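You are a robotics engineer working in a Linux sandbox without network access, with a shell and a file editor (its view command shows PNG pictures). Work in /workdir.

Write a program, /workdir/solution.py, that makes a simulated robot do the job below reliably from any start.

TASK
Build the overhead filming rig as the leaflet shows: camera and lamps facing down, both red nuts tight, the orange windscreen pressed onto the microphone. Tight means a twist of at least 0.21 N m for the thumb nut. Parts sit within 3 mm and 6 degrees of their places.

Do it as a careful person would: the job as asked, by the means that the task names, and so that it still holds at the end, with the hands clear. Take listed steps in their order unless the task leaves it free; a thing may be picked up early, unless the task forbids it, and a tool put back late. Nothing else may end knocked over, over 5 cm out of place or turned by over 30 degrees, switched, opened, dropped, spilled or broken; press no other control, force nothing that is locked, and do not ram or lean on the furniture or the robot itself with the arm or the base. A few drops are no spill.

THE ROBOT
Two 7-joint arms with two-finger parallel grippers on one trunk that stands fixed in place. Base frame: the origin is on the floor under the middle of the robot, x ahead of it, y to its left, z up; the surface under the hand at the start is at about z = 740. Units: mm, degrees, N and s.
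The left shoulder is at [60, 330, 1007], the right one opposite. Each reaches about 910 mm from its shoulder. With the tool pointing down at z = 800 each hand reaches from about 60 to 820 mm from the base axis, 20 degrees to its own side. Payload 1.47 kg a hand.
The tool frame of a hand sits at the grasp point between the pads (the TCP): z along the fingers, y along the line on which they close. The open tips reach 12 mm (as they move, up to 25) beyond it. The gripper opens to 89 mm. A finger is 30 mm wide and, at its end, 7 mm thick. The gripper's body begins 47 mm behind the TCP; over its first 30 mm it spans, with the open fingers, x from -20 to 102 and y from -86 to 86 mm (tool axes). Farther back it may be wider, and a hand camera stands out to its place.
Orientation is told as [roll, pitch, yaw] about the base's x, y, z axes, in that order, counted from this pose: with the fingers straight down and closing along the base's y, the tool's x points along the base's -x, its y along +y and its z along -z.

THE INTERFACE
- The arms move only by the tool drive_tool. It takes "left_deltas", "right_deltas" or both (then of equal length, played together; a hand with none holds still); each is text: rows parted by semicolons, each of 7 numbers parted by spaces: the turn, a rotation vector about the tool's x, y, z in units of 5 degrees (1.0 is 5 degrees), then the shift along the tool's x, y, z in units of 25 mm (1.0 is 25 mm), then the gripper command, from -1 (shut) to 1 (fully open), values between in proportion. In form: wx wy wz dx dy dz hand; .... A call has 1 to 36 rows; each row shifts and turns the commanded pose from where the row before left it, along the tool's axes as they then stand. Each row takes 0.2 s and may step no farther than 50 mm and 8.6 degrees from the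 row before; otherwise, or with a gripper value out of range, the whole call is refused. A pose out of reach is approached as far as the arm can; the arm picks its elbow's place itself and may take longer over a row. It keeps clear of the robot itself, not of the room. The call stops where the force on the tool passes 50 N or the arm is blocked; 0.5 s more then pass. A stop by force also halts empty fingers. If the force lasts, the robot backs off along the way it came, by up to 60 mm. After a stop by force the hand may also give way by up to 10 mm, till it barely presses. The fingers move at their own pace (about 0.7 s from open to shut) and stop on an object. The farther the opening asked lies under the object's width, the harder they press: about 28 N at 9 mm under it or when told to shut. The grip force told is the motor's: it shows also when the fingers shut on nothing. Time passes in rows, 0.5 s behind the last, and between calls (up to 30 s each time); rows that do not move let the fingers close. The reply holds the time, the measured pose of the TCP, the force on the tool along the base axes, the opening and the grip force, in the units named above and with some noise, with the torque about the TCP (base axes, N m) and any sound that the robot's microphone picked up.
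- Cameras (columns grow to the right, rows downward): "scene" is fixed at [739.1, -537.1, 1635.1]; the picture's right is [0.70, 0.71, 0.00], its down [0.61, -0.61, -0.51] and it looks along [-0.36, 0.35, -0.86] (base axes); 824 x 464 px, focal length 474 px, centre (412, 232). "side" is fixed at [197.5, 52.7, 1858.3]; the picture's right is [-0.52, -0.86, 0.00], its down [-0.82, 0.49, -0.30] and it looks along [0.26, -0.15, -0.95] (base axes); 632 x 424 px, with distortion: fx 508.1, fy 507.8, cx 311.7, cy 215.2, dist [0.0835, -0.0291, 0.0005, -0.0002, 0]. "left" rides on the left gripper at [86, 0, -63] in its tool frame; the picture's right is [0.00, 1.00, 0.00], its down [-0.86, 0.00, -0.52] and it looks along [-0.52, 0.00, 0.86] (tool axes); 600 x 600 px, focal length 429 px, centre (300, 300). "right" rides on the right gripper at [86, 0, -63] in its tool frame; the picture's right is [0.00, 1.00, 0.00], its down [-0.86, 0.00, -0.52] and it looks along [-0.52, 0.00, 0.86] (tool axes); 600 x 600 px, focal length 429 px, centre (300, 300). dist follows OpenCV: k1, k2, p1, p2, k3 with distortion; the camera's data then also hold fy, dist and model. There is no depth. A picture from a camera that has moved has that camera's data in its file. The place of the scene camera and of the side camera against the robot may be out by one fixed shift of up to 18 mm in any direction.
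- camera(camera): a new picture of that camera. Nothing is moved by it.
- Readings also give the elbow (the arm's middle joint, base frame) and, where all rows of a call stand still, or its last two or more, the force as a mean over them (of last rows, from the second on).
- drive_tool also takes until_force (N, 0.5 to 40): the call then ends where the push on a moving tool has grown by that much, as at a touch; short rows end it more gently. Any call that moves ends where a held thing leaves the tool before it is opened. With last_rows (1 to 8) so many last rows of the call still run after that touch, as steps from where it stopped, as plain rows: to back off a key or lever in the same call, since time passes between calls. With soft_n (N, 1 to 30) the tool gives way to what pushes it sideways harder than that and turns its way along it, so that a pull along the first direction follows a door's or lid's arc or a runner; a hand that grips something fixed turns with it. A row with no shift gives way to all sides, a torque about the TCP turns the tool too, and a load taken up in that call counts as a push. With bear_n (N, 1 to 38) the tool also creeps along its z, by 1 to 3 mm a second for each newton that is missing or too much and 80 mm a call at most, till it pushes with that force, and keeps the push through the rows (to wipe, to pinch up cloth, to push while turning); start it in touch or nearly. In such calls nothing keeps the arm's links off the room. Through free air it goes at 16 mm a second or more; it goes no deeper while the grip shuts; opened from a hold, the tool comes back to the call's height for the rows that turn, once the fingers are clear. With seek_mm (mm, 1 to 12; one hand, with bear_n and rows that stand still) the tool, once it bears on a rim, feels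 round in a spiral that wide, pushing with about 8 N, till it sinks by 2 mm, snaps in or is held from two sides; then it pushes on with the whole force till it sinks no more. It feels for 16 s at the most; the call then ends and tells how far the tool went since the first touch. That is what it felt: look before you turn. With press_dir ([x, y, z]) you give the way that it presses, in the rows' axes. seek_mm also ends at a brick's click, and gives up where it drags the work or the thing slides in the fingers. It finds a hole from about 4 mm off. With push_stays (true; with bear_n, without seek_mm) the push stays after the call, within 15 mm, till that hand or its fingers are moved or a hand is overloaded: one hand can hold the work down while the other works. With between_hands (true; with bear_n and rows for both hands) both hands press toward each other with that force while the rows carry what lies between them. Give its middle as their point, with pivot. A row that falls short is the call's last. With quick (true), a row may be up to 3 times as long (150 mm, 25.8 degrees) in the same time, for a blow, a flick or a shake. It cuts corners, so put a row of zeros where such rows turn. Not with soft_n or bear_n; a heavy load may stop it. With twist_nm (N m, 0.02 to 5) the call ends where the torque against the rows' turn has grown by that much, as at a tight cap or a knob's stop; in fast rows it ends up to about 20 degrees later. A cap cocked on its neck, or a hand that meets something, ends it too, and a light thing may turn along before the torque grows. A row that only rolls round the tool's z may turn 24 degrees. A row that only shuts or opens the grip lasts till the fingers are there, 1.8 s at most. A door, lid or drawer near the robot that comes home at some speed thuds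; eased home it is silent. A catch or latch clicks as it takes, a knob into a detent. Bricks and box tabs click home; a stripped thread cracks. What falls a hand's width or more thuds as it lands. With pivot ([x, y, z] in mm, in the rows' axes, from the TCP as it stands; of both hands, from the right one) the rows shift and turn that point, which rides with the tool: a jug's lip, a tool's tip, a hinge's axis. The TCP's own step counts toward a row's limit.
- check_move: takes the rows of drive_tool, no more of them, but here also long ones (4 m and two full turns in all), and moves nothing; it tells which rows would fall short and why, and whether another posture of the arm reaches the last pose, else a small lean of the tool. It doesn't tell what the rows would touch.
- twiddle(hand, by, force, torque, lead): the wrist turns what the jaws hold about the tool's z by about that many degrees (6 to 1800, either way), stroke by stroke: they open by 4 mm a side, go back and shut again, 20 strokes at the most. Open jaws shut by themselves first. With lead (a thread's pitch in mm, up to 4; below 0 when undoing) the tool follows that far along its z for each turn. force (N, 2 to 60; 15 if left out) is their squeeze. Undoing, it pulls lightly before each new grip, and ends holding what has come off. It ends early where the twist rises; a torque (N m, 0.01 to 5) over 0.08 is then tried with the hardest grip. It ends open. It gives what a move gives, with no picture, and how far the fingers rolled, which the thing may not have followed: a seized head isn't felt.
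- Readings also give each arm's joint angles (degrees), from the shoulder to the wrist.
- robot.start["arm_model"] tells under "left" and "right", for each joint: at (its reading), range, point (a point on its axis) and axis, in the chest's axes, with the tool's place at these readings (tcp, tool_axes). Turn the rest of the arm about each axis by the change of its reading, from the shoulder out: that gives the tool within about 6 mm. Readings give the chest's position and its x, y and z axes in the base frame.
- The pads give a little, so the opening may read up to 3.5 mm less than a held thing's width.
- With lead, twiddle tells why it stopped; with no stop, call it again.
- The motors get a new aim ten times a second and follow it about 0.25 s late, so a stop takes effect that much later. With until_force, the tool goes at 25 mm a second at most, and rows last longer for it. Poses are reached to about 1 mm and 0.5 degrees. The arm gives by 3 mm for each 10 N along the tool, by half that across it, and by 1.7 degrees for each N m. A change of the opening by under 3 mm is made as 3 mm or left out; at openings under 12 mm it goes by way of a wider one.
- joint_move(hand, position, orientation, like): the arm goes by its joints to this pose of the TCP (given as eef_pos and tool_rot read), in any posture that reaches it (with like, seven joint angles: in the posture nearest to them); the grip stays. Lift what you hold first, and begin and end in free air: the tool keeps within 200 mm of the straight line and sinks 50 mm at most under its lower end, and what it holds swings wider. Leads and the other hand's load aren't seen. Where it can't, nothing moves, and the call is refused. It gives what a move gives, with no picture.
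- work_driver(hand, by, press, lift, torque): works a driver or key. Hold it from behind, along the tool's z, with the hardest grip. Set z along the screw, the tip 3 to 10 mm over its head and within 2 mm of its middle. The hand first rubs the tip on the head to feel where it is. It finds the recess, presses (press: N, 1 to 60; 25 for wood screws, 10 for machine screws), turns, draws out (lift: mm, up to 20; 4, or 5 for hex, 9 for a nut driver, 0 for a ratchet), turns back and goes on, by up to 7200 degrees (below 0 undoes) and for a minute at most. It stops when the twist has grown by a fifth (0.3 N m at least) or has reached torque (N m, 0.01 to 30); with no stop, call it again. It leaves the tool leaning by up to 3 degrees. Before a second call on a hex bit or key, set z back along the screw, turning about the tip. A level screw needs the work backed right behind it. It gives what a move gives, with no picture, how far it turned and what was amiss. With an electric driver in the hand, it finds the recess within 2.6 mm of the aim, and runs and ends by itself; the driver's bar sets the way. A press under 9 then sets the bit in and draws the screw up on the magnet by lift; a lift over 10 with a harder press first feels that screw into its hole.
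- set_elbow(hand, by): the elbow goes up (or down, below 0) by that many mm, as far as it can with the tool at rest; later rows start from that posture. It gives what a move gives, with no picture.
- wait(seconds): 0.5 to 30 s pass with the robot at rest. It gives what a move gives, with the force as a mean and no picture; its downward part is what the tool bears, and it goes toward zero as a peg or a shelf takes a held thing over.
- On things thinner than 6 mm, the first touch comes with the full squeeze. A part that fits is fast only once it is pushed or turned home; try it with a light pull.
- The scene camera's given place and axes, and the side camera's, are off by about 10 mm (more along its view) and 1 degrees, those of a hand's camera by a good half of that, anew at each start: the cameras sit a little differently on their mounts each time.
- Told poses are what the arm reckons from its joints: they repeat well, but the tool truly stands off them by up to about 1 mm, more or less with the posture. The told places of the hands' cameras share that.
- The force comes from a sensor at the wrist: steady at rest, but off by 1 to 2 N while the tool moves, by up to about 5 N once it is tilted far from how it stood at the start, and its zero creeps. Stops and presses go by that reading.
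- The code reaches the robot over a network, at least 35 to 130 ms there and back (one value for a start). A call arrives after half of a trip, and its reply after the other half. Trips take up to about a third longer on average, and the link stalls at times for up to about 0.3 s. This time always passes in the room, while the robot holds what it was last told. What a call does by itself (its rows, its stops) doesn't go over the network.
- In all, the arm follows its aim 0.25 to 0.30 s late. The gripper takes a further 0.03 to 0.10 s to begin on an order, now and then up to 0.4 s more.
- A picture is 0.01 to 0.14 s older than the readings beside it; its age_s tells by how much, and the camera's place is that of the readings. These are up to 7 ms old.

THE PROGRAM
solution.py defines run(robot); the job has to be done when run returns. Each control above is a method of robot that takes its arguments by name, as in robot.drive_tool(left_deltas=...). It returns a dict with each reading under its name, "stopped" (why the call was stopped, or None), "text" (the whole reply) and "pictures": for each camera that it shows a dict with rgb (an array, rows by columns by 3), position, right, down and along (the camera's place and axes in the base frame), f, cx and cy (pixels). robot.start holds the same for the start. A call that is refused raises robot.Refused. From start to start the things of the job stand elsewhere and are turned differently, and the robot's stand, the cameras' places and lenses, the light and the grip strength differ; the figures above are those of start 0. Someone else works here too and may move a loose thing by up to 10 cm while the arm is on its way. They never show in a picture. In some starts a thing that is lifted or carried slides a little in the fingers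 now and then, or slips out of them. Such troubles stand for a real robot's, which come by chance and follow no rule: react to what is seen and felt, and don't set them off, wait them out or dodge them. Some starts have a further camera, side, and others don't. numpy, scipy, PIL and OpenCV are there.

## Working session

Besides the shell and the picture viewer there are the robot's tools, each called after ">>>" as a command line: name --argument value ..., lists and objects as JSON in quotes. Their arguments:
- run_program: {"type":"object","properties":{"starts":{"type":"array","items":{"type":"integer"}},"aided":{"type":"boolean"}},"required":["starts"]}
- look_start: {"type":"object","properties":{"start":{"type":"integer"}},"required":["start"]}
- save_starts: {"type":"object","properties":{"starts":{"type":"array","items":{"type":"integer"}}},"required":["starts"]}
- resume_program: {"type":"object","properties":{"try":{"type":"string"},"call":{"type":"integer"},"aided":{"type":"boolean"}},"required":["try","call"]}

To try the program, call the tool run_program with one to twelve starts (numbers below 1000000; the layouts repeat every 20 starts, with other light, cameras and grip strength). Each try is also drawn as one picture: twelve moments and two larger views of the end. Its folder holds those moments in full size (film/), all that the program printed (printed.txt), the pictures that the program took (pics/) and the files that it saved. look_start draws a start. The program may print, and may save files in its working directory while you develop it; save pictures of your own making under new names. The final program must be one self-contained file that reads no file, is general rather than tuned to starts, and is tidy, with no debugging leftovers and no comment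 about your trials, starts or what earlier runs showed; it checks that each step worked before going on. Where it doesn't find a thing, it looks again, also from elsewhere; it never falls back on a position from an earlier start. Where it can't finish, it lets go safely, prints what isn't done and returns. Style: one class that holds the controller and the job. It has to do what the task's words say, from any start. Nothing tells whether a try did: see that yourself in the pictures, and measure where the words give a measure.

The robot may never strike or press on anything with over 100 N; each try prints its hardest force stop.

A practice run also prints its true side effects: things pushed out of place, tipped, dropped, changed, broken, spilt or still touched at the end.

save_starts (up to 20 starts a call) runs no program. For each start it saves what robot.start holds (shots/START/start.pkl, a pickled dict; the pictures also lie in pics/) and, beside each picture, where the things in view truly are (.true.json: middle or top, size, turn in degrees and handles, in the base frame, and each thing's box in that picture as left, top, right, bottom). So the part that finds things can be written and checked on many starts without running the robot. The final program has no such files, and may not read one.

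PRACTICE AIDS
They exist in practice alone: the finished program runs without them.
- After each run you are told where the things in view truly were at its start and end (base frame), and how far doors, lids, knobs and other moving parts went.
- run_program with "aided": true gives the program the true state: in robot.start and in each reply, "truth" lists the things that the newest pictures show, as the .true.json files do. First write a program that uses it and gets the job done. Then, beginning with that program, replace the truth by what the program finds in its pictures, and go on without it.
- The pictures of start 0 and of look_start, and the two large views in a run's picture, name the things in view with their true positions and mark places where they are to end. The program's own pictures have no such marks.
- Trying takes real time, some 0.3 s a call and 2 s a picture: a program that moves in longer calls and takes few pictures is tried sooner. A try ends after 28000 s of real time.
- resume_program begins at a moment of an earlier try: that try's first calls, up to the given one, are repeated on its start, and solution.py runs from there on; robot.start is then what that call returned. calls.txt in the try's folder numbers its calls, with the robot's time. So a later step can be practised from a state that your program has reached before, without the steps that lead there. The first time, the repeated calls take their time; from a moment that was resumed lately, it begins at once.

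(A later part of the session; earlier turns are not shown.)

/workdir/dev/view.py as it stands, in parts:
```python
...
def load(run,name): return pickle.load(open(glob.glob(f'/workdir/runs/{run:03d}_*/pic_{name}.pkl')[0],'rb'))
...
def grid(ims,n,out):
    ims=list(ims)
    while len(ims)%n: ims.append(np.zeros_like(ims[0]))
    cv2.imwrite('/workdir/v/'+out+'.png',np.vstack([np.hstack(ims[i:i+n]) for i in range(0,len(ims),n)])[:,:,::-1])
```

```bash
cd /workdir; ls; ls dev src runs; cat src/a_geometry.py
```

```text
dev
pics
runs
shots
solution.py
src
start0
v
dev:
P6.pkl
base0.py
base1.py
exp_head.py
kin1.py
m1.py
m2.py
m3.py
m4.py
measure.py
survey0.py
truth.py
view.py

runs:
002_start0
003_start0
005_start0
006_start0
007_start0
008_start0
009_start0
010_start1
010_start11
010_start17
010_start18
010_start25
010_start3
010_start6
010_start8

src:
a_geometry.py
"""Builds the overhead filming rig of the leaflet with both arms.

Every thing is a small set of boxes and cylinders. The same models are fitted
to the edges in the hand cameras' pictures, and keep the hands off the scene.
Poses are 4 x 4 matrices; units are mm, degrees and N.
"""
import itertools
from types import SimpleNamespace as Record

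import cv2
import numpy as np
from scipy.spatial.transform import Rotation

HANDS = ("left", "right")
SIDE = {"left": 1, "right": -1}
TABLE = 740.0
UP = np.array([0.0, 0.0, 1.0])


# ---------------------------------------------------------------- geometry

def pose(position=(0, 0, 0), rpy=(0, 0, 0)):
    matrix = np.eye(4)
    matrix[:3, :3] = Rotation.from_euler("xyz", rpy, degrees=True).as_matrix()
    matrix[:3, 3] = position
    return matrix


FINGERS_DOWN = pose(rpy=(0, 180, 0))


def tool_pose(position, rpy):
    return pose(position, rpy) @ FINGERS_DOWN


def tool_angles(tool):
    return Rotation.from_matrix((tool @ FINGERS_DOWN)[:3, :3]).as_euler("xyz", degrees=True)


def inverse(matrix):
    return np.linalg.inv(matrix)


def apply(matrix, points):
    return np.asarray(points, float) @ matrix[:3, :3].T + matrix[:3, 3]


def shifted(matrix, by):
    return pose(by) @ matrix


def nudged(matrix, step, frame):
    """The pose after a shift and a rotation vector along and about the axes of frame."""
    change = pose(step[:3])
    change[:3, :3] = Rotation.from_rotvec(step[3:], degrees=True).as_matrix()
    return frame @ change @ inverse(frame) @ matrix


def unit(vectors):
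    return vectors / np.maximum(np.linalg.norm(vectors, axis=-1, keepdims=True), 1e-9)


def wrap(angle, period=360.0):
    return (angle + period / 2) % period - period / 2


def heading(matrix):
    return np.degrees(np.arctan2(matrix[1, 0], matrix[0, 0]))


def lean(matrix):
    return np.degrees(np.arccos(np.clip(matrix[2, 2], -1, 1)))


def box(a, b, low, high, x=0.0, y=0.0, hole=None, drawn=True):
    return Record(round=False, centre=np.array([x, y, (low + high) / 2]),
                  half=np.array([a, b, (high - low) / 2]), hole=hole, drawn=drawn)


def rod(r, low, high, x=0.0, y=0.0, hole=None, drawn=True):
    return Record(round=True, centre=np.array([x, y, (low + high) / 2]),
                  half=np.array([r, r, (high - low) / 2]), hole=hole and (hole, hole), drawn=drawn)


def line(start, end):
    """An edge as rows of a point and its tangent."""
    start, end = np.array(start, float), np.array(end, float)
    length = np.linalg.norm(end - start)
    inset = min(1.5 / length, 0.3)
    along = np.linspace(inset, 1 - inset, int(np.clip(length / 2.5, 2, 28)))[:, None]
    return np.hstack([start + (end - start) * along, np.tile(unit(end - start), (len(along), 1))])


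def rectangle(a, b, z, x=0.0, y=0.0):
    corners = [(x - a, y - b, z), (x + a, y - b, z), (x + a, y + b, z), (x - a, y + b, z)]
    return np.vstack([line(corners[i - 1], corners[i]) for i in range(4)])


def circle(r, z, x=0.0, y=0.0):
    t = np.linspace(0, 2 * np.pi, int(np.clip(r * 3, 16, 48)), endpoint=False)
    return np.c_[x + r * np.cos(t), y + r * np.sin(t), z + 0 * t, -np.sin(t), np.cos(t), 0 * t]


def sharp_edges(solid):
    (x, y, z), (a, b, h) = solid.centre, solid.half
    if solid.round:
        edges = [circle(a, z + h, x, y), circle(a, z - h, x, y)]
        return edges + ([circle(solid.hole[0], z + h, x, y)] if solid.hole else [])
    edges = [rectangle(a, b, z + h, x, y), rectangle(a, b, z - h, x, y)]
    edges += [line((x + i, y + j, z - h), (x + i, y + j, z + h)) for i in (-a, a) for j in (-b, b)]
    return edges + ([rectangle(*solid.hole, z + h, x, y)] if solid.hole else [])


def outline(shape, eye):
    """All edges of a shape, with its cylinders' flanks as they show from eye."""
    edges = [shape.edges]
    for solid in shape.solids:
        offset = eye[:2] - solid.centre[:2]
        r, _, h = solid.half
        if solid.round and solid.drawn and h > 2 and np.hypot(*offset) > 1.5 * r:
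            towards, aside = np.arctan2(offset[1], offset[0]), np.arccos(r / np.hypot(*offset))
            for t in (towards - aside, towards + aside):
                middle = solid.centre + [r * np.cos(t), r * np.sin(t), 0]
                edges.append(line(middle - h * UP, middle + h * UP))
    return np.vstack(edges)


def crossing(origin, rays, half, is_round):
    """Where rays enter and leave an endless upright prism."""
    if is_round:
        a = (rays[:, :2] ** 2).sum(1) + 1e-9
        b = rays[:, :2] @ origin[:2]
        root = np.sqrt(np.maximum(b * b - a * (origin[:2] @ origin[:2] - half[0] ** 2), 0))
        return (-b - root) / a, (-b + root) / a
    first, second = (-half[:2] - origin[:2]) / rays[:, :2], (half[:2] - origin[:2]) / rays[:, :2]
    return np.minimum(first, second).max(1), np.maximum(first, second).min(1)


def hidden(solids, eye, points, swell):
    """Which points lie behind the solids, each grown by swell."""
    rays = points - eye + 1e-7
    behind = np.zeros(len(points), bool)
    for solid in solids:
        origin, half = eye - solid.centre, solid.half + swell
        enter, leave = crossing(origin, rays, half, solid.round)
        low, high = (-half[2] - origin[2]) / rays[:, 2], (half[2] - origin[2]) / rays[:, 2]
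        enter = np.maximum(np.maximum(enter, np.minimum(low, high)), 0)
        leave = np.minimum(np.minimum(leave, np.maximum(low, high)), 1)
        hit = enter < leave
        if solid.hole:
            hole_in, hole_out = crossing(origin, rays, np.array(solid.hole) - swell, solid.round)
            hit &= (hole_in > enter) | (hole_out < leave)
        behind |= hit
    return behind


def distance(solids, points):
    """Signed distance from points to the nearest solid."""
    nearest = np.full(len(points), np.inf)
    for solid in solids:
        local = np.abs(points - solid.centre)
        across = np.hypot(local[:, :1], local[:, 1:2]) if solid.round else local[:, :2]
        out = np.c_[across - solid.half[:across.shape[1]], local[:, 2] - solid.half[2]]
        gap = np.linalg.norm(np.maximum(out, 0), axis=1) + np.minimum(out.max(1), 0)
        if solid.hole:
            gap = np.maximum(gap, (np.array(solid.hole)[:across.shape[1]] - across).min(1))
        nearest = np.minimum(nearest, gap)
    return nearest


def skin(solids, spacing):
    """Points all over the solids' surfaces."""
    clouds = []
    for solid in solids:
        ticks = [np.linspace(-1, 1, int(np.ceil(2 * h / spacing)) + 1) for h in solid.half]
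        grid = np.stack(np.meshgrid(*ticks), -1).reshape(-1, 3)
        grid = grid[np.abs(grid).max(1) > 0.999]
        if solid.round:
            grid[:, :2] = unit(grid[:, :2]) * np.abs(grid[:, :2]).max(1, keepdims=True)
        clouds.append(solid.centre + grid * solid.half)
    return np.vstack(clouds)


def shape(solids, period, edges=(), stripes=None):
    """A model; period is the turn about z that leaves it as it was, 0 if it is round."""
    drawn = [edge for solid in solids if solid.drawn for edge in sharp_edges(solid)]
    surface = skin(solids, 6.0)
    low, high = surface.min(0), surface.max(0)
    return Record(solids=solids, period=period, edges=np.vstack(drawn + list(edges)), stripes=stripes,
                  surface=surface, middle=(low + high) / 2, radius=np.linalg.norm(high - low) / 2)


def tray(fittings):
    walls = [box(120, 165, 0, 4, drawn=False), box(120, 165, 0, 16, hole=(116, 161), drawn=False)]
    return shape(walls + fittings, 360, [rectangle(119, 164, 16)])


SHAPES = {
    "plate": shape(
        [box(150, 100, -16, 0, drawn=False),
         box(16.4, 16.4, 0, 32, 125, 25, (10.3, 10.3), False),
         box(16.4, 16.4, 0, 32, -125, 25, (10.3, 10.3), False),
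         rod(12.9, 0, 24, 100, -70, 7.4, False), box(34.6, 14.6, 0, 16, -95, -70, (30.4, 10.4), False)],
        360,
        [rectangle(16.4, 16.4, 32, 125, 25), rectangle(16.4, 16.4, 32, -125, 25),
         circle(12.9, 24, 100, -70), rectangle(34.6, 14.6, 16, -95, -70)],
        rectangle(93.76, 52.25, 0.3, 0, 25)),
    "frame tray": tray([box(15, 15, 4, 29, 85, 110, (11, 11)), box(15, 15, 4, 29, 20, 110, (11, 11)),
                        rod(12, 4, 24, 85, 20, 8), box(30, 4, 4, 14, -65, 100), box(30, 4, 4, 14, -65, -100)]),
    "camera tray": tray([box(22, 11, 4, 12, 60, -105, (19, 8))]),
    "microphone": shape([rod(7, 0, 60.5), rod(9, 60.5, 63), rod(5.8, 63, 79)], 0),
    "recorder": shape([box(29.8, 9.85, 0, 51.4)], 180),
    "windscreen": shape([rod(13.7, 0, 25.4), rod(10, 25.4, 31.4, drawn=False), rod(5, 31.4, 34.4, drawn=False)],
                        0, [circle(10, 31.4), circle(5, 34.4)]),
    "post": shape([box(9.95, 9.95, 0, 160), rod(3.7, 160, 178)], 90),
    "bridge": shape([box(142.9, 26.8, 0, 8), box(34.5, 24.5, 8, 17, hole=(31.5, 21.5))], 180,
                    [circle(r, 8, x) for x, r in ((-125, 4.5), (-70, 17.3), (0, 13.3), (70, 17.3), (125, 4.5))]),
    "nut": shape([rod(14, 0, 16.2)], 0),
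    "diffuser": shape([rod(16.2, 0, 16, hole=13.9), rod(21, 16, 24.6, hole=13.9)], 0),
    "lamp": shape([rod(12.3, 0, 16), rod(19.9, 16, 39.3)], 0),
    "camera": shape([rod(12.5, 0, 14), box(29.8, 19.8, 14, 30), box(21.4, 10.4, 30, 42, hole=(18.5, 7.5))], 180),
    "battery": shape([box(16.9, 5.9, 0, 29.7)], 180),
}


def finger_reach(width):
    """How far the fingertips stand beyond the TCP at this opening."""
    return np.sqrt(55.0 ** 2 - (width / 2 - 9) ** 2) - 30.0


def finger_solids(width):
    tip, y = finger_reach(width), width / 2
    return [solid for s in (-1, 1) for solid in (
        box(15, 3.3, tip - 40, tip, y=s * (y + 3.3)),
        box(9, 3.5, tip - 40, tip - 9, y=s * (y + 10)),
        box(13, 10, tip - 56, tip - 38, y=s * (y + 10)))]


def body_solids(width):
    knuckle = 52 + 0.39 * width
    return [box(8, knuckle, -85, finger_reach(width) - 58), box(22, 50, -90, -46), box(36, 50, -150, -90),
            rod(50, -290, -150), box(18, 14, -97, -60, x=93), box(25, 6, -128, -85, x=58),
            box(14, 17, -118, -79, x=-43)]
```

```bash
cd /workdir; cat dev/base1.py dev/kin1.py dev/survey0.py dev/view.py dev/truth.py
```

```text
import numpy as np, cv2, pickle, time
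from scipy.spatial.transform import Rotation as Rot
DOWN=np.diag([-1.,1,-1])
def rot(rpy): return Rot.from_euler('xyz',rpy,degrees=True).as_matrix()@DOWN
def eul(R): return Rot.from_matrix(R@DOWN).as_euler('xyz',degrees=True)
CAM=np.array([86.,0,-63]); LOOK=np.array([-0.5155,0,0.8569])
def log(*a):
    with open('log.txt','a') as f: print(*a,file=f)
def tip(w): return 12+np.sqrt(55**2-(w/2-9)**2)-42.04
class Dev:
    def __init__(s,robot):
        s.r=robot; s.last=robot.start; s.cmd={h:s.pose(h) for h in('left','right')}
        s.grip={h:(1.0 if robot.start[h+'_gripper_width']>85 else -1.0) for h in('left','right')}
    def pose(s,h): return np.array(s.last[h+'_eef_pos']),rot(s.last[h+'_tool_rot'])
    def show(s,h,tag=''):
        l=s.last; log(tag,h[0],'t',l['time'],l[h+'_eef_pos'],l[h+'_tool_rot'],'F',l[h+'_contact_force'],'T',l[h+'_ft_torque'],'w',l[h+'_gripper_width'],l[h+'_finger_force'],'J',[int(j) for j in l[h+'_joint angles']],l['stopped'] or '', *[f'{k}={v}' for k,v in l.items() if not k.startswith(('left','right','chest','time','text','stopped','pictures','truth','arm_model'))])
    def mid(s,h,p): return 180+np.degrees(np.arctan2(p[1]-(330 if h=='left' else -330),p[0]-60))
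    def rows(s,h,p,R,step=40,ang=7.5):
        p0,R0=s.cmd[h]; e0,e1=eul(R0),eul(R)
        ref=s.mid(h,p0)+s.last[h+'_joint angles'][6]*(1 if h=='left' else -1)
        e0[2]=ref+(e0[2]-ref+180)%360-180; ref=s.mid(h,p); e1[2]=ref+(e1[2]-ref+180)%360-180
        n=int(max(1,np.ceil(np.linalg.norm(p-p0)/step),np.ceil(np.linalg.norm(e1-e0)/ang)))
        out=[];Rk=R0
        for k in range(n):
            Rn=rot(e0+(e1-e0)*(k+1)/n)
            out.append([*np.degrees(Rot.from_matrix(Rk.T@Rn).as_rotvec())/5,*(Rk.T@(p-p0))/n/25,s.grip[h]]); Rk=Rn
        return out
    def drive(s,h,rows,**k):
        for i in range(0,len(rows),36):
            s.last=s.r.drive_tool(**{h+'_deltas':'; '.join(' '.join(f'{x:.5f}' for x in r) for r in rows[i:i+36])},**k)
            if s.last['stopped']: break
        return s.last
    def move(s,h,p,rpy=None,step=40,ang=7.5,still=0,**k):
        R=s.cmd[h][1] if rpy is None else (rot(rpy) if np.ndim(rpy)==1 else rpy); p=np.array(p,float)
        s.drive(h,s.rows(h,p,R,step,ang)+[[0]*6+[s.grip[h]]]*still,**k)
        q,Q=s.pose(h); s.show(h,f'move err {np.round(q-p,1)} {np.round(np.degrees(Rot.from_matrix(Q@R.T).as_rotvec()),1)}')
        s.cmd[h]=s.pose(h) if s.last['stopped'] else (p,R)
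        return s.last
    def hand(s,h,mm):
        s.grip[h]=float(np.clip(mm/44.5-1,-1,1)); s.drive(h,[[0]*6+[s.grip[h]]]); s.show(h,f'hand{mm}')
    def look(s,h,target,dist,rpy,name=None):
        R=rot(rpy); s.move(h,np.array(target)-R@LOOK*dist-R@CAM,rpy,still=2); return s.pic(h,name)
    def pic(s,c,name=None):
        r=s.r.camera(camera=c); p=r['pictures'][c]
        if name: pickle.dump((p,{k:v for k,v in s.last.items() if k!='pictures'},r.get('truth')),open(f'pic_{name}.pkl','wb'))
        return p
    def park(s,h): s.move(h,[300,400 if h=='left' else -400,1120],[0,0,180])
def rodr(a,t):
    K=np.array([[0,-a[2],a[1]],[a[2],0,-a[0]],[-a[1],a[0],0]]); return np.eye(3)+np.sin(t)*K+(1-np.cos(t))*K@K
class Kin(Dev):
    def chain(s,h,q):
        m=s.model[h]; R=np.eye(3); t=np.array([0,0,1007.]); P=[];A=[]
        for p,a,dq in zip(np.array(m['point']),np.array(m['axis']),np.radians(q-np.array(m['at']))):
            P.append(R@p+t);A.append(R@a);Rj=rodr(a/np.linalg.norm(a),dq);t=t+R@(p-Rj@p);R=R@Rj
        return np.array(P),np.array(A),R@m['tcp']+t,R@np.array(m['tool_axes']).T
    def ik(s,h,p,R):
        sg=1 if h=='left' else -1; az=s.mid(h,p)-180; yaw=(eul(R)[2]-az)%360-180
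        q=np.array([-sg*az,10,0,100,0,70,sg*yaw]); free=[0,1,3,4,5,6]
        for it in range(40):
            P,A,c,C=s.chain(h,q); e=np.r_[p-c,200*Rot.from_matrix(R@C.T).as_rotvec()]
            if np.abs(e).max()<.05: return q
            J=np.c_[np.cross(A,c-P),200*A].T[:,free]; d=np.linalg.solve(J.T@J+np.eye(6)*20,J.T@e); q[free]+=np.degrees(d)*min(1,.4/np.abs(d).max())
        log('ik fail',q,e); return q
    def jump(s,h,p,rpy):
        p=np.array(p,float);R=rot(rpy);q=s.ik(h,p,R)
        s.last=s.r.joint_move(hand=h,position=p.tolist(),orientation=[float(x) for x in rpy],like=q.tolist())
        s.show(h,f'jump {np.round(p,1)} like {np.round(q)}'); s.cmd[h]=(p,R)
    def to(s,h,p,rpy=None,**k):
        return s.move(h,p,rpy,**k)
    def pick(s,h,xy,yaw,tipz,w,name,up=1060,tilt=0,roll=0,opening=16):
        z=tipz+tip(w); s.jump(h,[*xy,up],[roll,tilt,yaw]); s.hand(h,w+opening)
        s.to(h,[*xy,z+40],still=2); s.pic(h,name+'_pre'); s.to(h,[*xy,z],still=2,step=15); s.hand(h,0); s.pic(h,name+'_grip')
        s.to(h,[*xy,z+35],step=10); s.to(h,[*xy,up],still=1); s.pic(h,name+'_up')
    def put(s,h,xy,yaw,tipz,w,name,above,force=12,up=1060,release=True):
        z=tipz+tip(w); s.jump(h,[*xy,up],[0,0,yaw]); s.to(h,[*xy,z+above],still=2); s.pic(h,name+'_hover')
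        log('expected z',z); s.to(h,[*xy,z-6],step=3,until_force=force,soft_n=3); s.pic(h,name+'_in')
        if release: s.hand(h,w+12); s.to(h,[*xy,z+50],still=1); s.pic(h,name+'_out'); s.to(h,[*xy,up])
def view_pose(target,eye,yaw):
    along=np.array(target,float)-eye; along/=np.linalg.norm(along)
    y=rot([0,0,yaw])[:,1]; y=y-along*(y@along); y/=np.linalg.norm(y)
    C=np.array([y,np.cross(along,y),along]).T; M=np.array([[0,1,0],[-.8569,0,-.5155],[-.5155,0,.8569]]).T
    R=C@M.T; return eye-R@CAM,R
def reach(h,p,R):
    q=p-247*R[:,2]-[60,330 if h=='left' else -330,1007]; a=q@R[:,2]; return np.hypot(np.linalg.norm(q-a*R[:,2])-76,a)
def run(robot):
    d=Kin(robot); d.model=robot.start['arm_model']
    T=[t for t in robot.start['truth'] if t['name']=='filming plate'][0]; c=np.array([*T['centre'][:2],756.]); a=np.radians(T['yaw']); ext=abs(150*np.sin(a))+abs(100*np.cos(a))
    def view(h,target,eye,turn,name):
        eye=np.array(eye,float); S=np.array([60,330 if h=='left' else -330,eye[2]])
        while True:
            p,R=view_pose(target,eye,d.mid(h,eye)+turn)
            if reach(h,p,R)<610: break
            eye+=(S-eye)/np.linalg.norm(S-eye)*10
        d.jump(h,p,eul(R)); d.last=robot.wait(seconds=.5); d.pic(h,name)
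    d.jump('right',[330,-400,1120],[0,0,180])
    for h,s in(('left',1),('right',-1)):
        S=np.array([60,330*s,756.]); u=(c-S)/np.linalg.norm(c-S); v=np.array([-u[1],u[0],0])
        if h=='left': view(h,[540,20,740],[520,40,1230],0,'l0')
        view(h,c,c+[0,0,330]-u*30,-80,h[0]+'1'); view(h,c,c+[0,0,330]-u*30,80,h[0]+'2'); view(h,c,c+[0,0,330]+u*130,0,h[0]+'3')
        y=c[1]+s*(ext+160)
        view(h,[430,y,740],[400,y,1200],0,h[0]+'4'); view(h,[600,y,740],[620,y-s*60,1200],0,h[0]+'5'); view(h,[530,y+s*60,740],[520,np.clip(y+s*130,-480,480),1200],0,h[0]+'6')
        d.jump(h,[330,400*s,1120],[0,0,180])
import pickle,cv2,numpy as np,glob,os
def load(run,name): return pickle.load(open(glob.glob(f'/workdir/runs/{run:03d}_*/pic_{name}.pkl')[0],'rb'))
def crop(im,c=(300,300),r=110,s=400):
    im=cv2.copyMakeBorder(im,300,300,300,300,cv2.BORDER_CONSTANT); x,y=int(c[0])+300,int(c[1])+300
    return cv2.resize(im[y-r:y+r,x-r:x+r],(s,s),interpolation=cv2.INTER_CUBIC)
def gam(im,g=0.7): return (255*(im/255.)**g).astype(np.uint8)
def grid(ims,n,out):
    ims=list(ims)
    while len(ims)%n: ims.append(np.zeros_like(ims[0]))
    cv2.imwrite('/workdir/v/'+out+'.png',np.vstack([np.hstack(ims[i:i+n]) for i in range(0,len(ims),n)])[:,:,::-1])
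import json,glob,pickle
import numpy as np
def truth(n):
    out=[]
    for f in sorted(glob.glob(f'/workdir/shots/{n}/pics/*.true.json')):
        for t in json.load(open(f))['things']:
            if not any(o['name']==t['name'] and o['centre']==t['centre'] for o in out): out.append(t)
    return out
def start(n): return pickle.load(open(f'/workdir/shots/{n}/start.pkl','rb'))
```

View /workdir/start0/pics/000_scene.png

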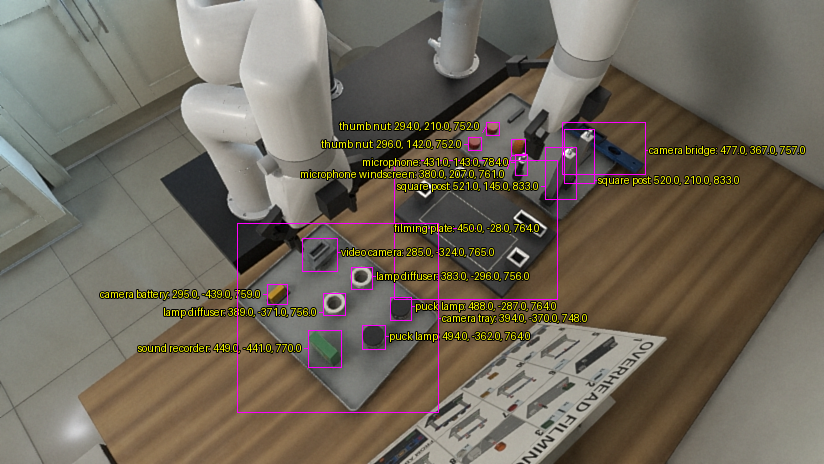

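```bash
cd /workdir; cat > /tmp/a.py <<'E'
import sys; sys.path.insert(0,'dev')
from view import *
import pickle
def ld(s,n): return pickle.load(open(f'runs/010_start{s}/pic_{n}.pkl','rb'))
grid([cv2.resize(ld(1,n)[0]['rgb'],(450,450)) for n in 'l0 l1 l2 l3 l4 l5 l6 r1 r3 r4 r5 r6'.split()],4,'out')
p,l,t=ld(1,'l4')
print({k:v for k,v in p.items() if k!='rgb'}); print(l); print(t)
E
python3 /tmp/a.py; cat runs/010_start1/calls.txt | head -20; ls runs/010_start1
```

```text
{'position': array([ 399.3,  385.2, 1200.1]), 'right': array([ 0.1581, -0.9874,  0.0128]), 'down': array([-0.9853, -0.1586, -0.0634]), 'along': array([ 0.0645, -0.0026, -0.9979]), 'f': 429.4, 'cx': 300.0, 'cy': 300.0, 'age_s': 0.093}
{'stopped': None, 'text': 'time: 25.9\nleft_eef_pos: [366.1, 378.7, 1099.7]\nleft_tool_rot: [1.0, 34.8, -170.3]\nleft_contact_force: [-0.1, 0.2, 0.5]\nleft_mean force: [-0.12, -0.08, 0.62]\nleft_ft_torque: [-0.03, 0.02, -0.01]\nleft_gripper_width: 88.8\nleft_finger_force: 0.1\nleft_joint angles: [-9.1, -63.0, -0.3, 153.9, 0.5, 54.3, -0.1]\nleft_elbow: [-174.0, 293.0, 1187.2]\nright_eef_pos: [330.0, -399.6, 1120.2]\nright_tool_rot: [-0.2, 0.1, -180.0]\nright_contact_force: [-0.1, 0.1, 0.1]\nright_mean force: [-0.27, -0.02, -0.06]\nright_ft_torque: [-0.01, -0.02, 0.01]\nright_gripper_width: 88.8\nright_finger_force: 0.0\nright_joint angles: [-13.7, -37.2, -0.6, 124.3, -0.2, 92.8, -14.2]\nright_elbow: [-72.1, -298.0, 1272.0]\nchest position: [-0.1, -0.0, 1007.0]\nchest axes: [[1.0, 0.0, 0.0], [0.0, 1.0, 0.0], [0.0, 0.0, 1.0]]', 'time': 25.9, 'left_eef_pos': [366.1, 378.7, 1099.7], 'left_tool_rot': [1.0, 34.8, -170.3], 'left_contact_force': [-0.1, 0.2, 0.5], 'left_mean force': [-0.12, -0.08, 0.62], 'left_ft_torque': [-0.03, 0.02, -0.01], 'left_gripper_width': 88.8, 'left_finger_force':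 0.1, 'left_joint angles': [-9.1, -63.0, -0.3, 153.9, 0.5, 54.3, -0.1], 'left_elbow': [-174.0, 293.0, 1187.2], 'right_eef_pos': [330.0, -399.6, 1120.2], 'right_tool_rot': [-0.2, 0.1, -180.0], 'right_contact_force': [-0.1, 0.1, 0.1], 'right_mean force': [-0.27, -0.02, -0.06], 'right_ft_torque': [-0.01, -0.02, 0.01], 'right_gripper_width': 88.8, 'right_finger_force': 0.0, 'right_joint angles': [-13.7, -37.2, -0.6, 124.3, -0.2, 92.8, -14.2], 'right_elbow': [-72.1, -298.0, 1272.0], 'chest position': [-0.1, -0.0, 1007.0], 'chest axes': [[1.0, 0.0, 0.0], [0.0, 1.0, 0.0], [0.0, 0.0, 1.0]], 'truth': [{'name': 'filming plate', 'centre': [535.0, 110.0, 764.0], 'size': [300.0, 200.0, 48.0], 'yaw': -6.0, 'tilt': 0, 'foot_top_z': [740.0, 788.0]}, {'name': 'camera bridge', 'centre': [489.0, 567.0, 761.0], 'size': [286.0, 54.0, 17.0], 'yaw': -40.0, 'tilt': 6, 'foot_top_z': [740.0, 782.0]}, {'name': 'square post', 'centre': [648.0, 418.0, 833.0], 'size': [20.0, 20.0, 178.0], 'yaw': -89.0, 'tilt': 0, 'foot_top_z': [744.0, 922.0]}, {'name': 'lamp diffuser', 'centre': [544.0, -87.0, 756.0], 'size': [42.0, 42.0, 25.0], 'yaw': -88.0, 'tilt': 0, 'foot_top_z': [744.0, 769.0]}, {'name': 'puck lamp', 'centre': [649.0, -84.0, 764.0], 'size': [40.0, 40.0, 40.0], 'yaw': -88.0, 'tilt': 0, 'foot_top_z': [744.0, 784.0]}, {'name': 'square post', 'centre': [649.0, 353.0, 833.0], 'size': [20.0, 20.0, 178.0], 'yaw': -89.0, 'tilt': 0, 'foot_top_z': [744.0, 922.0]}, {'name': 'lamp diffuser', 'centre': [546.0, -162.0, 756.0], 'size': [42.0, 42.0, 25.0], 'yaw': -88.0, 'tilt': 0, 'foot_top_z': [744.0, 769.0]}, {'name': 'puck lamp', 'centre': [651.0, -159.0, 764.0], 'size': [40.0, 40.0, 40.0], 'yaw': -88.0, 'tilt': 0, 'foot_top_z': [744.0, 784.0]}, {'name': 'video camera', 'centre': [445.0, -110.0, 765.0], 'size':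 [60.0, 40.0, 42.0], 'yaw': -88.0, 'tilt': 0, 'foot_top_z': [744.0, 786.0]}, {'name': 'camera battery', 'centre': [448.0, -225.0, 759.0], 'size': [34.0, 12.0, 30.0], 'yaw': -88.0, 'tilt': 0, 'foot_top_z': [744.0, 774.0]}, {'name': 'sound recorder', 'centre': [601.0, -235.0, 770.0], 'size': [60.0, 20.0, 52.0], 'yaw': 2.0, 'tilt': 0, 'foot_top_z': [744.0, 796.0]}, {'name': 'microphone', 'centre': [559.0, 351.0, 784.0], 'size': [18.0, 18.0, 80.0], 'yaw': -89.0, 'tilt': 0, 'foot_top_z': [744.0, 824.0]}, {'name': 'thumb nut', 'centre': [423.0, 418.0, 752.0], 'size': [28.0, 28.0, 17.0], 'yaw': -89.0, 'tilt': 0, 'foot_top_z': [744.0, 761.0]}, {'name': 'thumb nut', 'centre': [424.0, 350.0, 752.0], 'size': [28.0, 28.0, 17.0], 'yaw': -89.0, 'tilt': 0, 'foot_top_z': [744.0, 761.0]}, {'name': 'microphone windscreen', 'centre': [508.0, 415.0, 761.0], 'size': [28.0, 28.0, 34.0], 'yaw': -89.0, 'tilt': 0, 'foot_top_z': [744.0, 778.0]}, {'name': 'frame tray', 'centre': [537.0, 436.0, 754.0], 'size': [240.0, 330.0, 29.0], 'yaw': -89.0, 'tilt': 0, 'foot_top_z': [740.0, 769.0]}]}
[{'name': 'filming plate', 'centre': [535.0, 110.0, 764.0], 'size': [300.0, 200.0, 48.0], 'yaw': -6.0, 'tilt': 0, 'foot_top_z': [740.0, 788.0]}, {'name': 'camera bridge', 'centre': [489.0, 567.0, 761.0], 'size': [286.0, 54.0, 17.0], 'yaw': -40.0, 'tilt': 6, 'foot_top_z': [740.0, 782.0]}, {'name': 'square post', 'centre': [648.0, 418.0, 833.0], 'size': [20.0, 20.0, 178.0], 'yaw': -89.0, 'tilt': 0, 'foot_top_z': [744.0, 922.0]}, {'name': 'lamp diffuser', 'centre': [544.0, -87.0, 756.0], 'size': [42.0, 42.0, 25.0], 'yaw': -88.0, 'tilt': 0, 'foot_top_z': [744.0, 769.0]}, {'name': 'puck lamp', 'centre': [649.0, -84.0, 764.0], 'size': [40.0, 40.0, 40.0], 'yaw': -88.0, 'tilt': 0, 'foot_top_z': [744.0, 784.0]}, {'name': 'square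 post', 'centre': [649.0, 353.0, 833.0], 'size': [20.0, 20.0, 178.0], 'yaw': -89.0, 'tilt': 0, 'foot_top_z': [744.0, 922.0]}, {'name': 'lamp diffuser', 'centre': [546.0, -162.0, 756.0], 'size': [42.0, 42.0, 25.0], 'yaw': -88.0, 'tilt': 0, 'foot_top_z': [744.0, 769.0]}, {'name': 'puck lamp', 'centre': [651.0, -159.0, 764.0], 'size': [40.0, 40.0, 40.0], 'yaw': -88.0, 'tilt': 0, 'foot_top_z': [744.0, 784.0]}, {'name': 'video camera', 'centre': [445.0, -110.0, 765.0], 'size': [60.0, 40.0, 42.0], 'yaw': -88.0, 'tilt': 0, 'foot_top_z': [744.0, 786.0]}, {'name': 'camera battery', 'centre': [448.0, -225.0, 759.0], 'size': [34.0, 12.0, 30.0], 'yaw': -88.0, 'tilt': 0, 'foot_top_z': [744.0, 774.0]}, {'name': 'sound recorder', 'centre': [601.0, -235.0, 770.0], 'size': [60.0, 20.0, 52.0], 'yaw': 2.0, 'tilt': 0, 'foot_top_z': [744.0, 796.0]}, {'name': 'microphone', 'centre': [559.0, 351.0, 784.0], 'size': [18.0, 18.0, 80.0], 'yaw': -89.0, 'tilt': 0, 'foot_top_z': [744.0, 824.0]}, {'name': 'thumb nut', 'centre': [423.0, 418.0, 752.0], 'size': [28.0, 28.0, 17.0], 'yaw': -89.0, 'tilt': 0, 'foot_top_z': [744.0, 761.0]}, {'name': 'thumb nut', 'centre': [424.0, 350.0, 752.0], 'size': [28.0, 28.0, 17.0], 'yaw': -89.0, 'tilt': 0, 'foot_top_z': [744.0, 761.0]}, {'name': 'microphone windscreen', 'centre': [508.0, 415.0, 761.0], 'size': [28.0, 28.0, 34.0], 'yaw': -89.0, 'tilt': 0, 'foot_top_z': [744.0, 778.0]}, {'name': 'frame tray', 'centre': [537.0, 436.0, 754.0], 'size': [240.0, 330.0, 29.0], 'yaw': -89.0, 'tilt': 0, 'foot_top_z': [740.0, 769.0]}]
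1 3.2 s joint_move
2 6.9 s joint_move
3 7.9 s wait
4 8.0 s camera
5 11.0 s joint_move
6 12.1 s wait
7 12.1 s camera
8 17.4 s joint_move
9 18.4 s wait
10 18.5 s camera
11 21.5 s joint_move
12 22.6 s wait
13 22.6 s camera
14 24.9 s joint_move
15 25.9 s wait
16 26.0 s camera
17 28.5 s joint_move
18 29.6 s wait
19 29.6 s camera
20 30.8 s joint_move
calls.txt
film
film.png
log.txt
pic_l0.pkl
pic_l1.pkl
pic_l2.pkl
pic_l3.pkl
pic_l4.pkl
pic_l5.pkl
pic_l6.pkl
pic_r1.pkl
pic_r2.pkl
pic_r3.pkl
pic_r4.pkl
pic_r5.pkl
pic_r6.pkl
pics
printed.txt
solution.py
```

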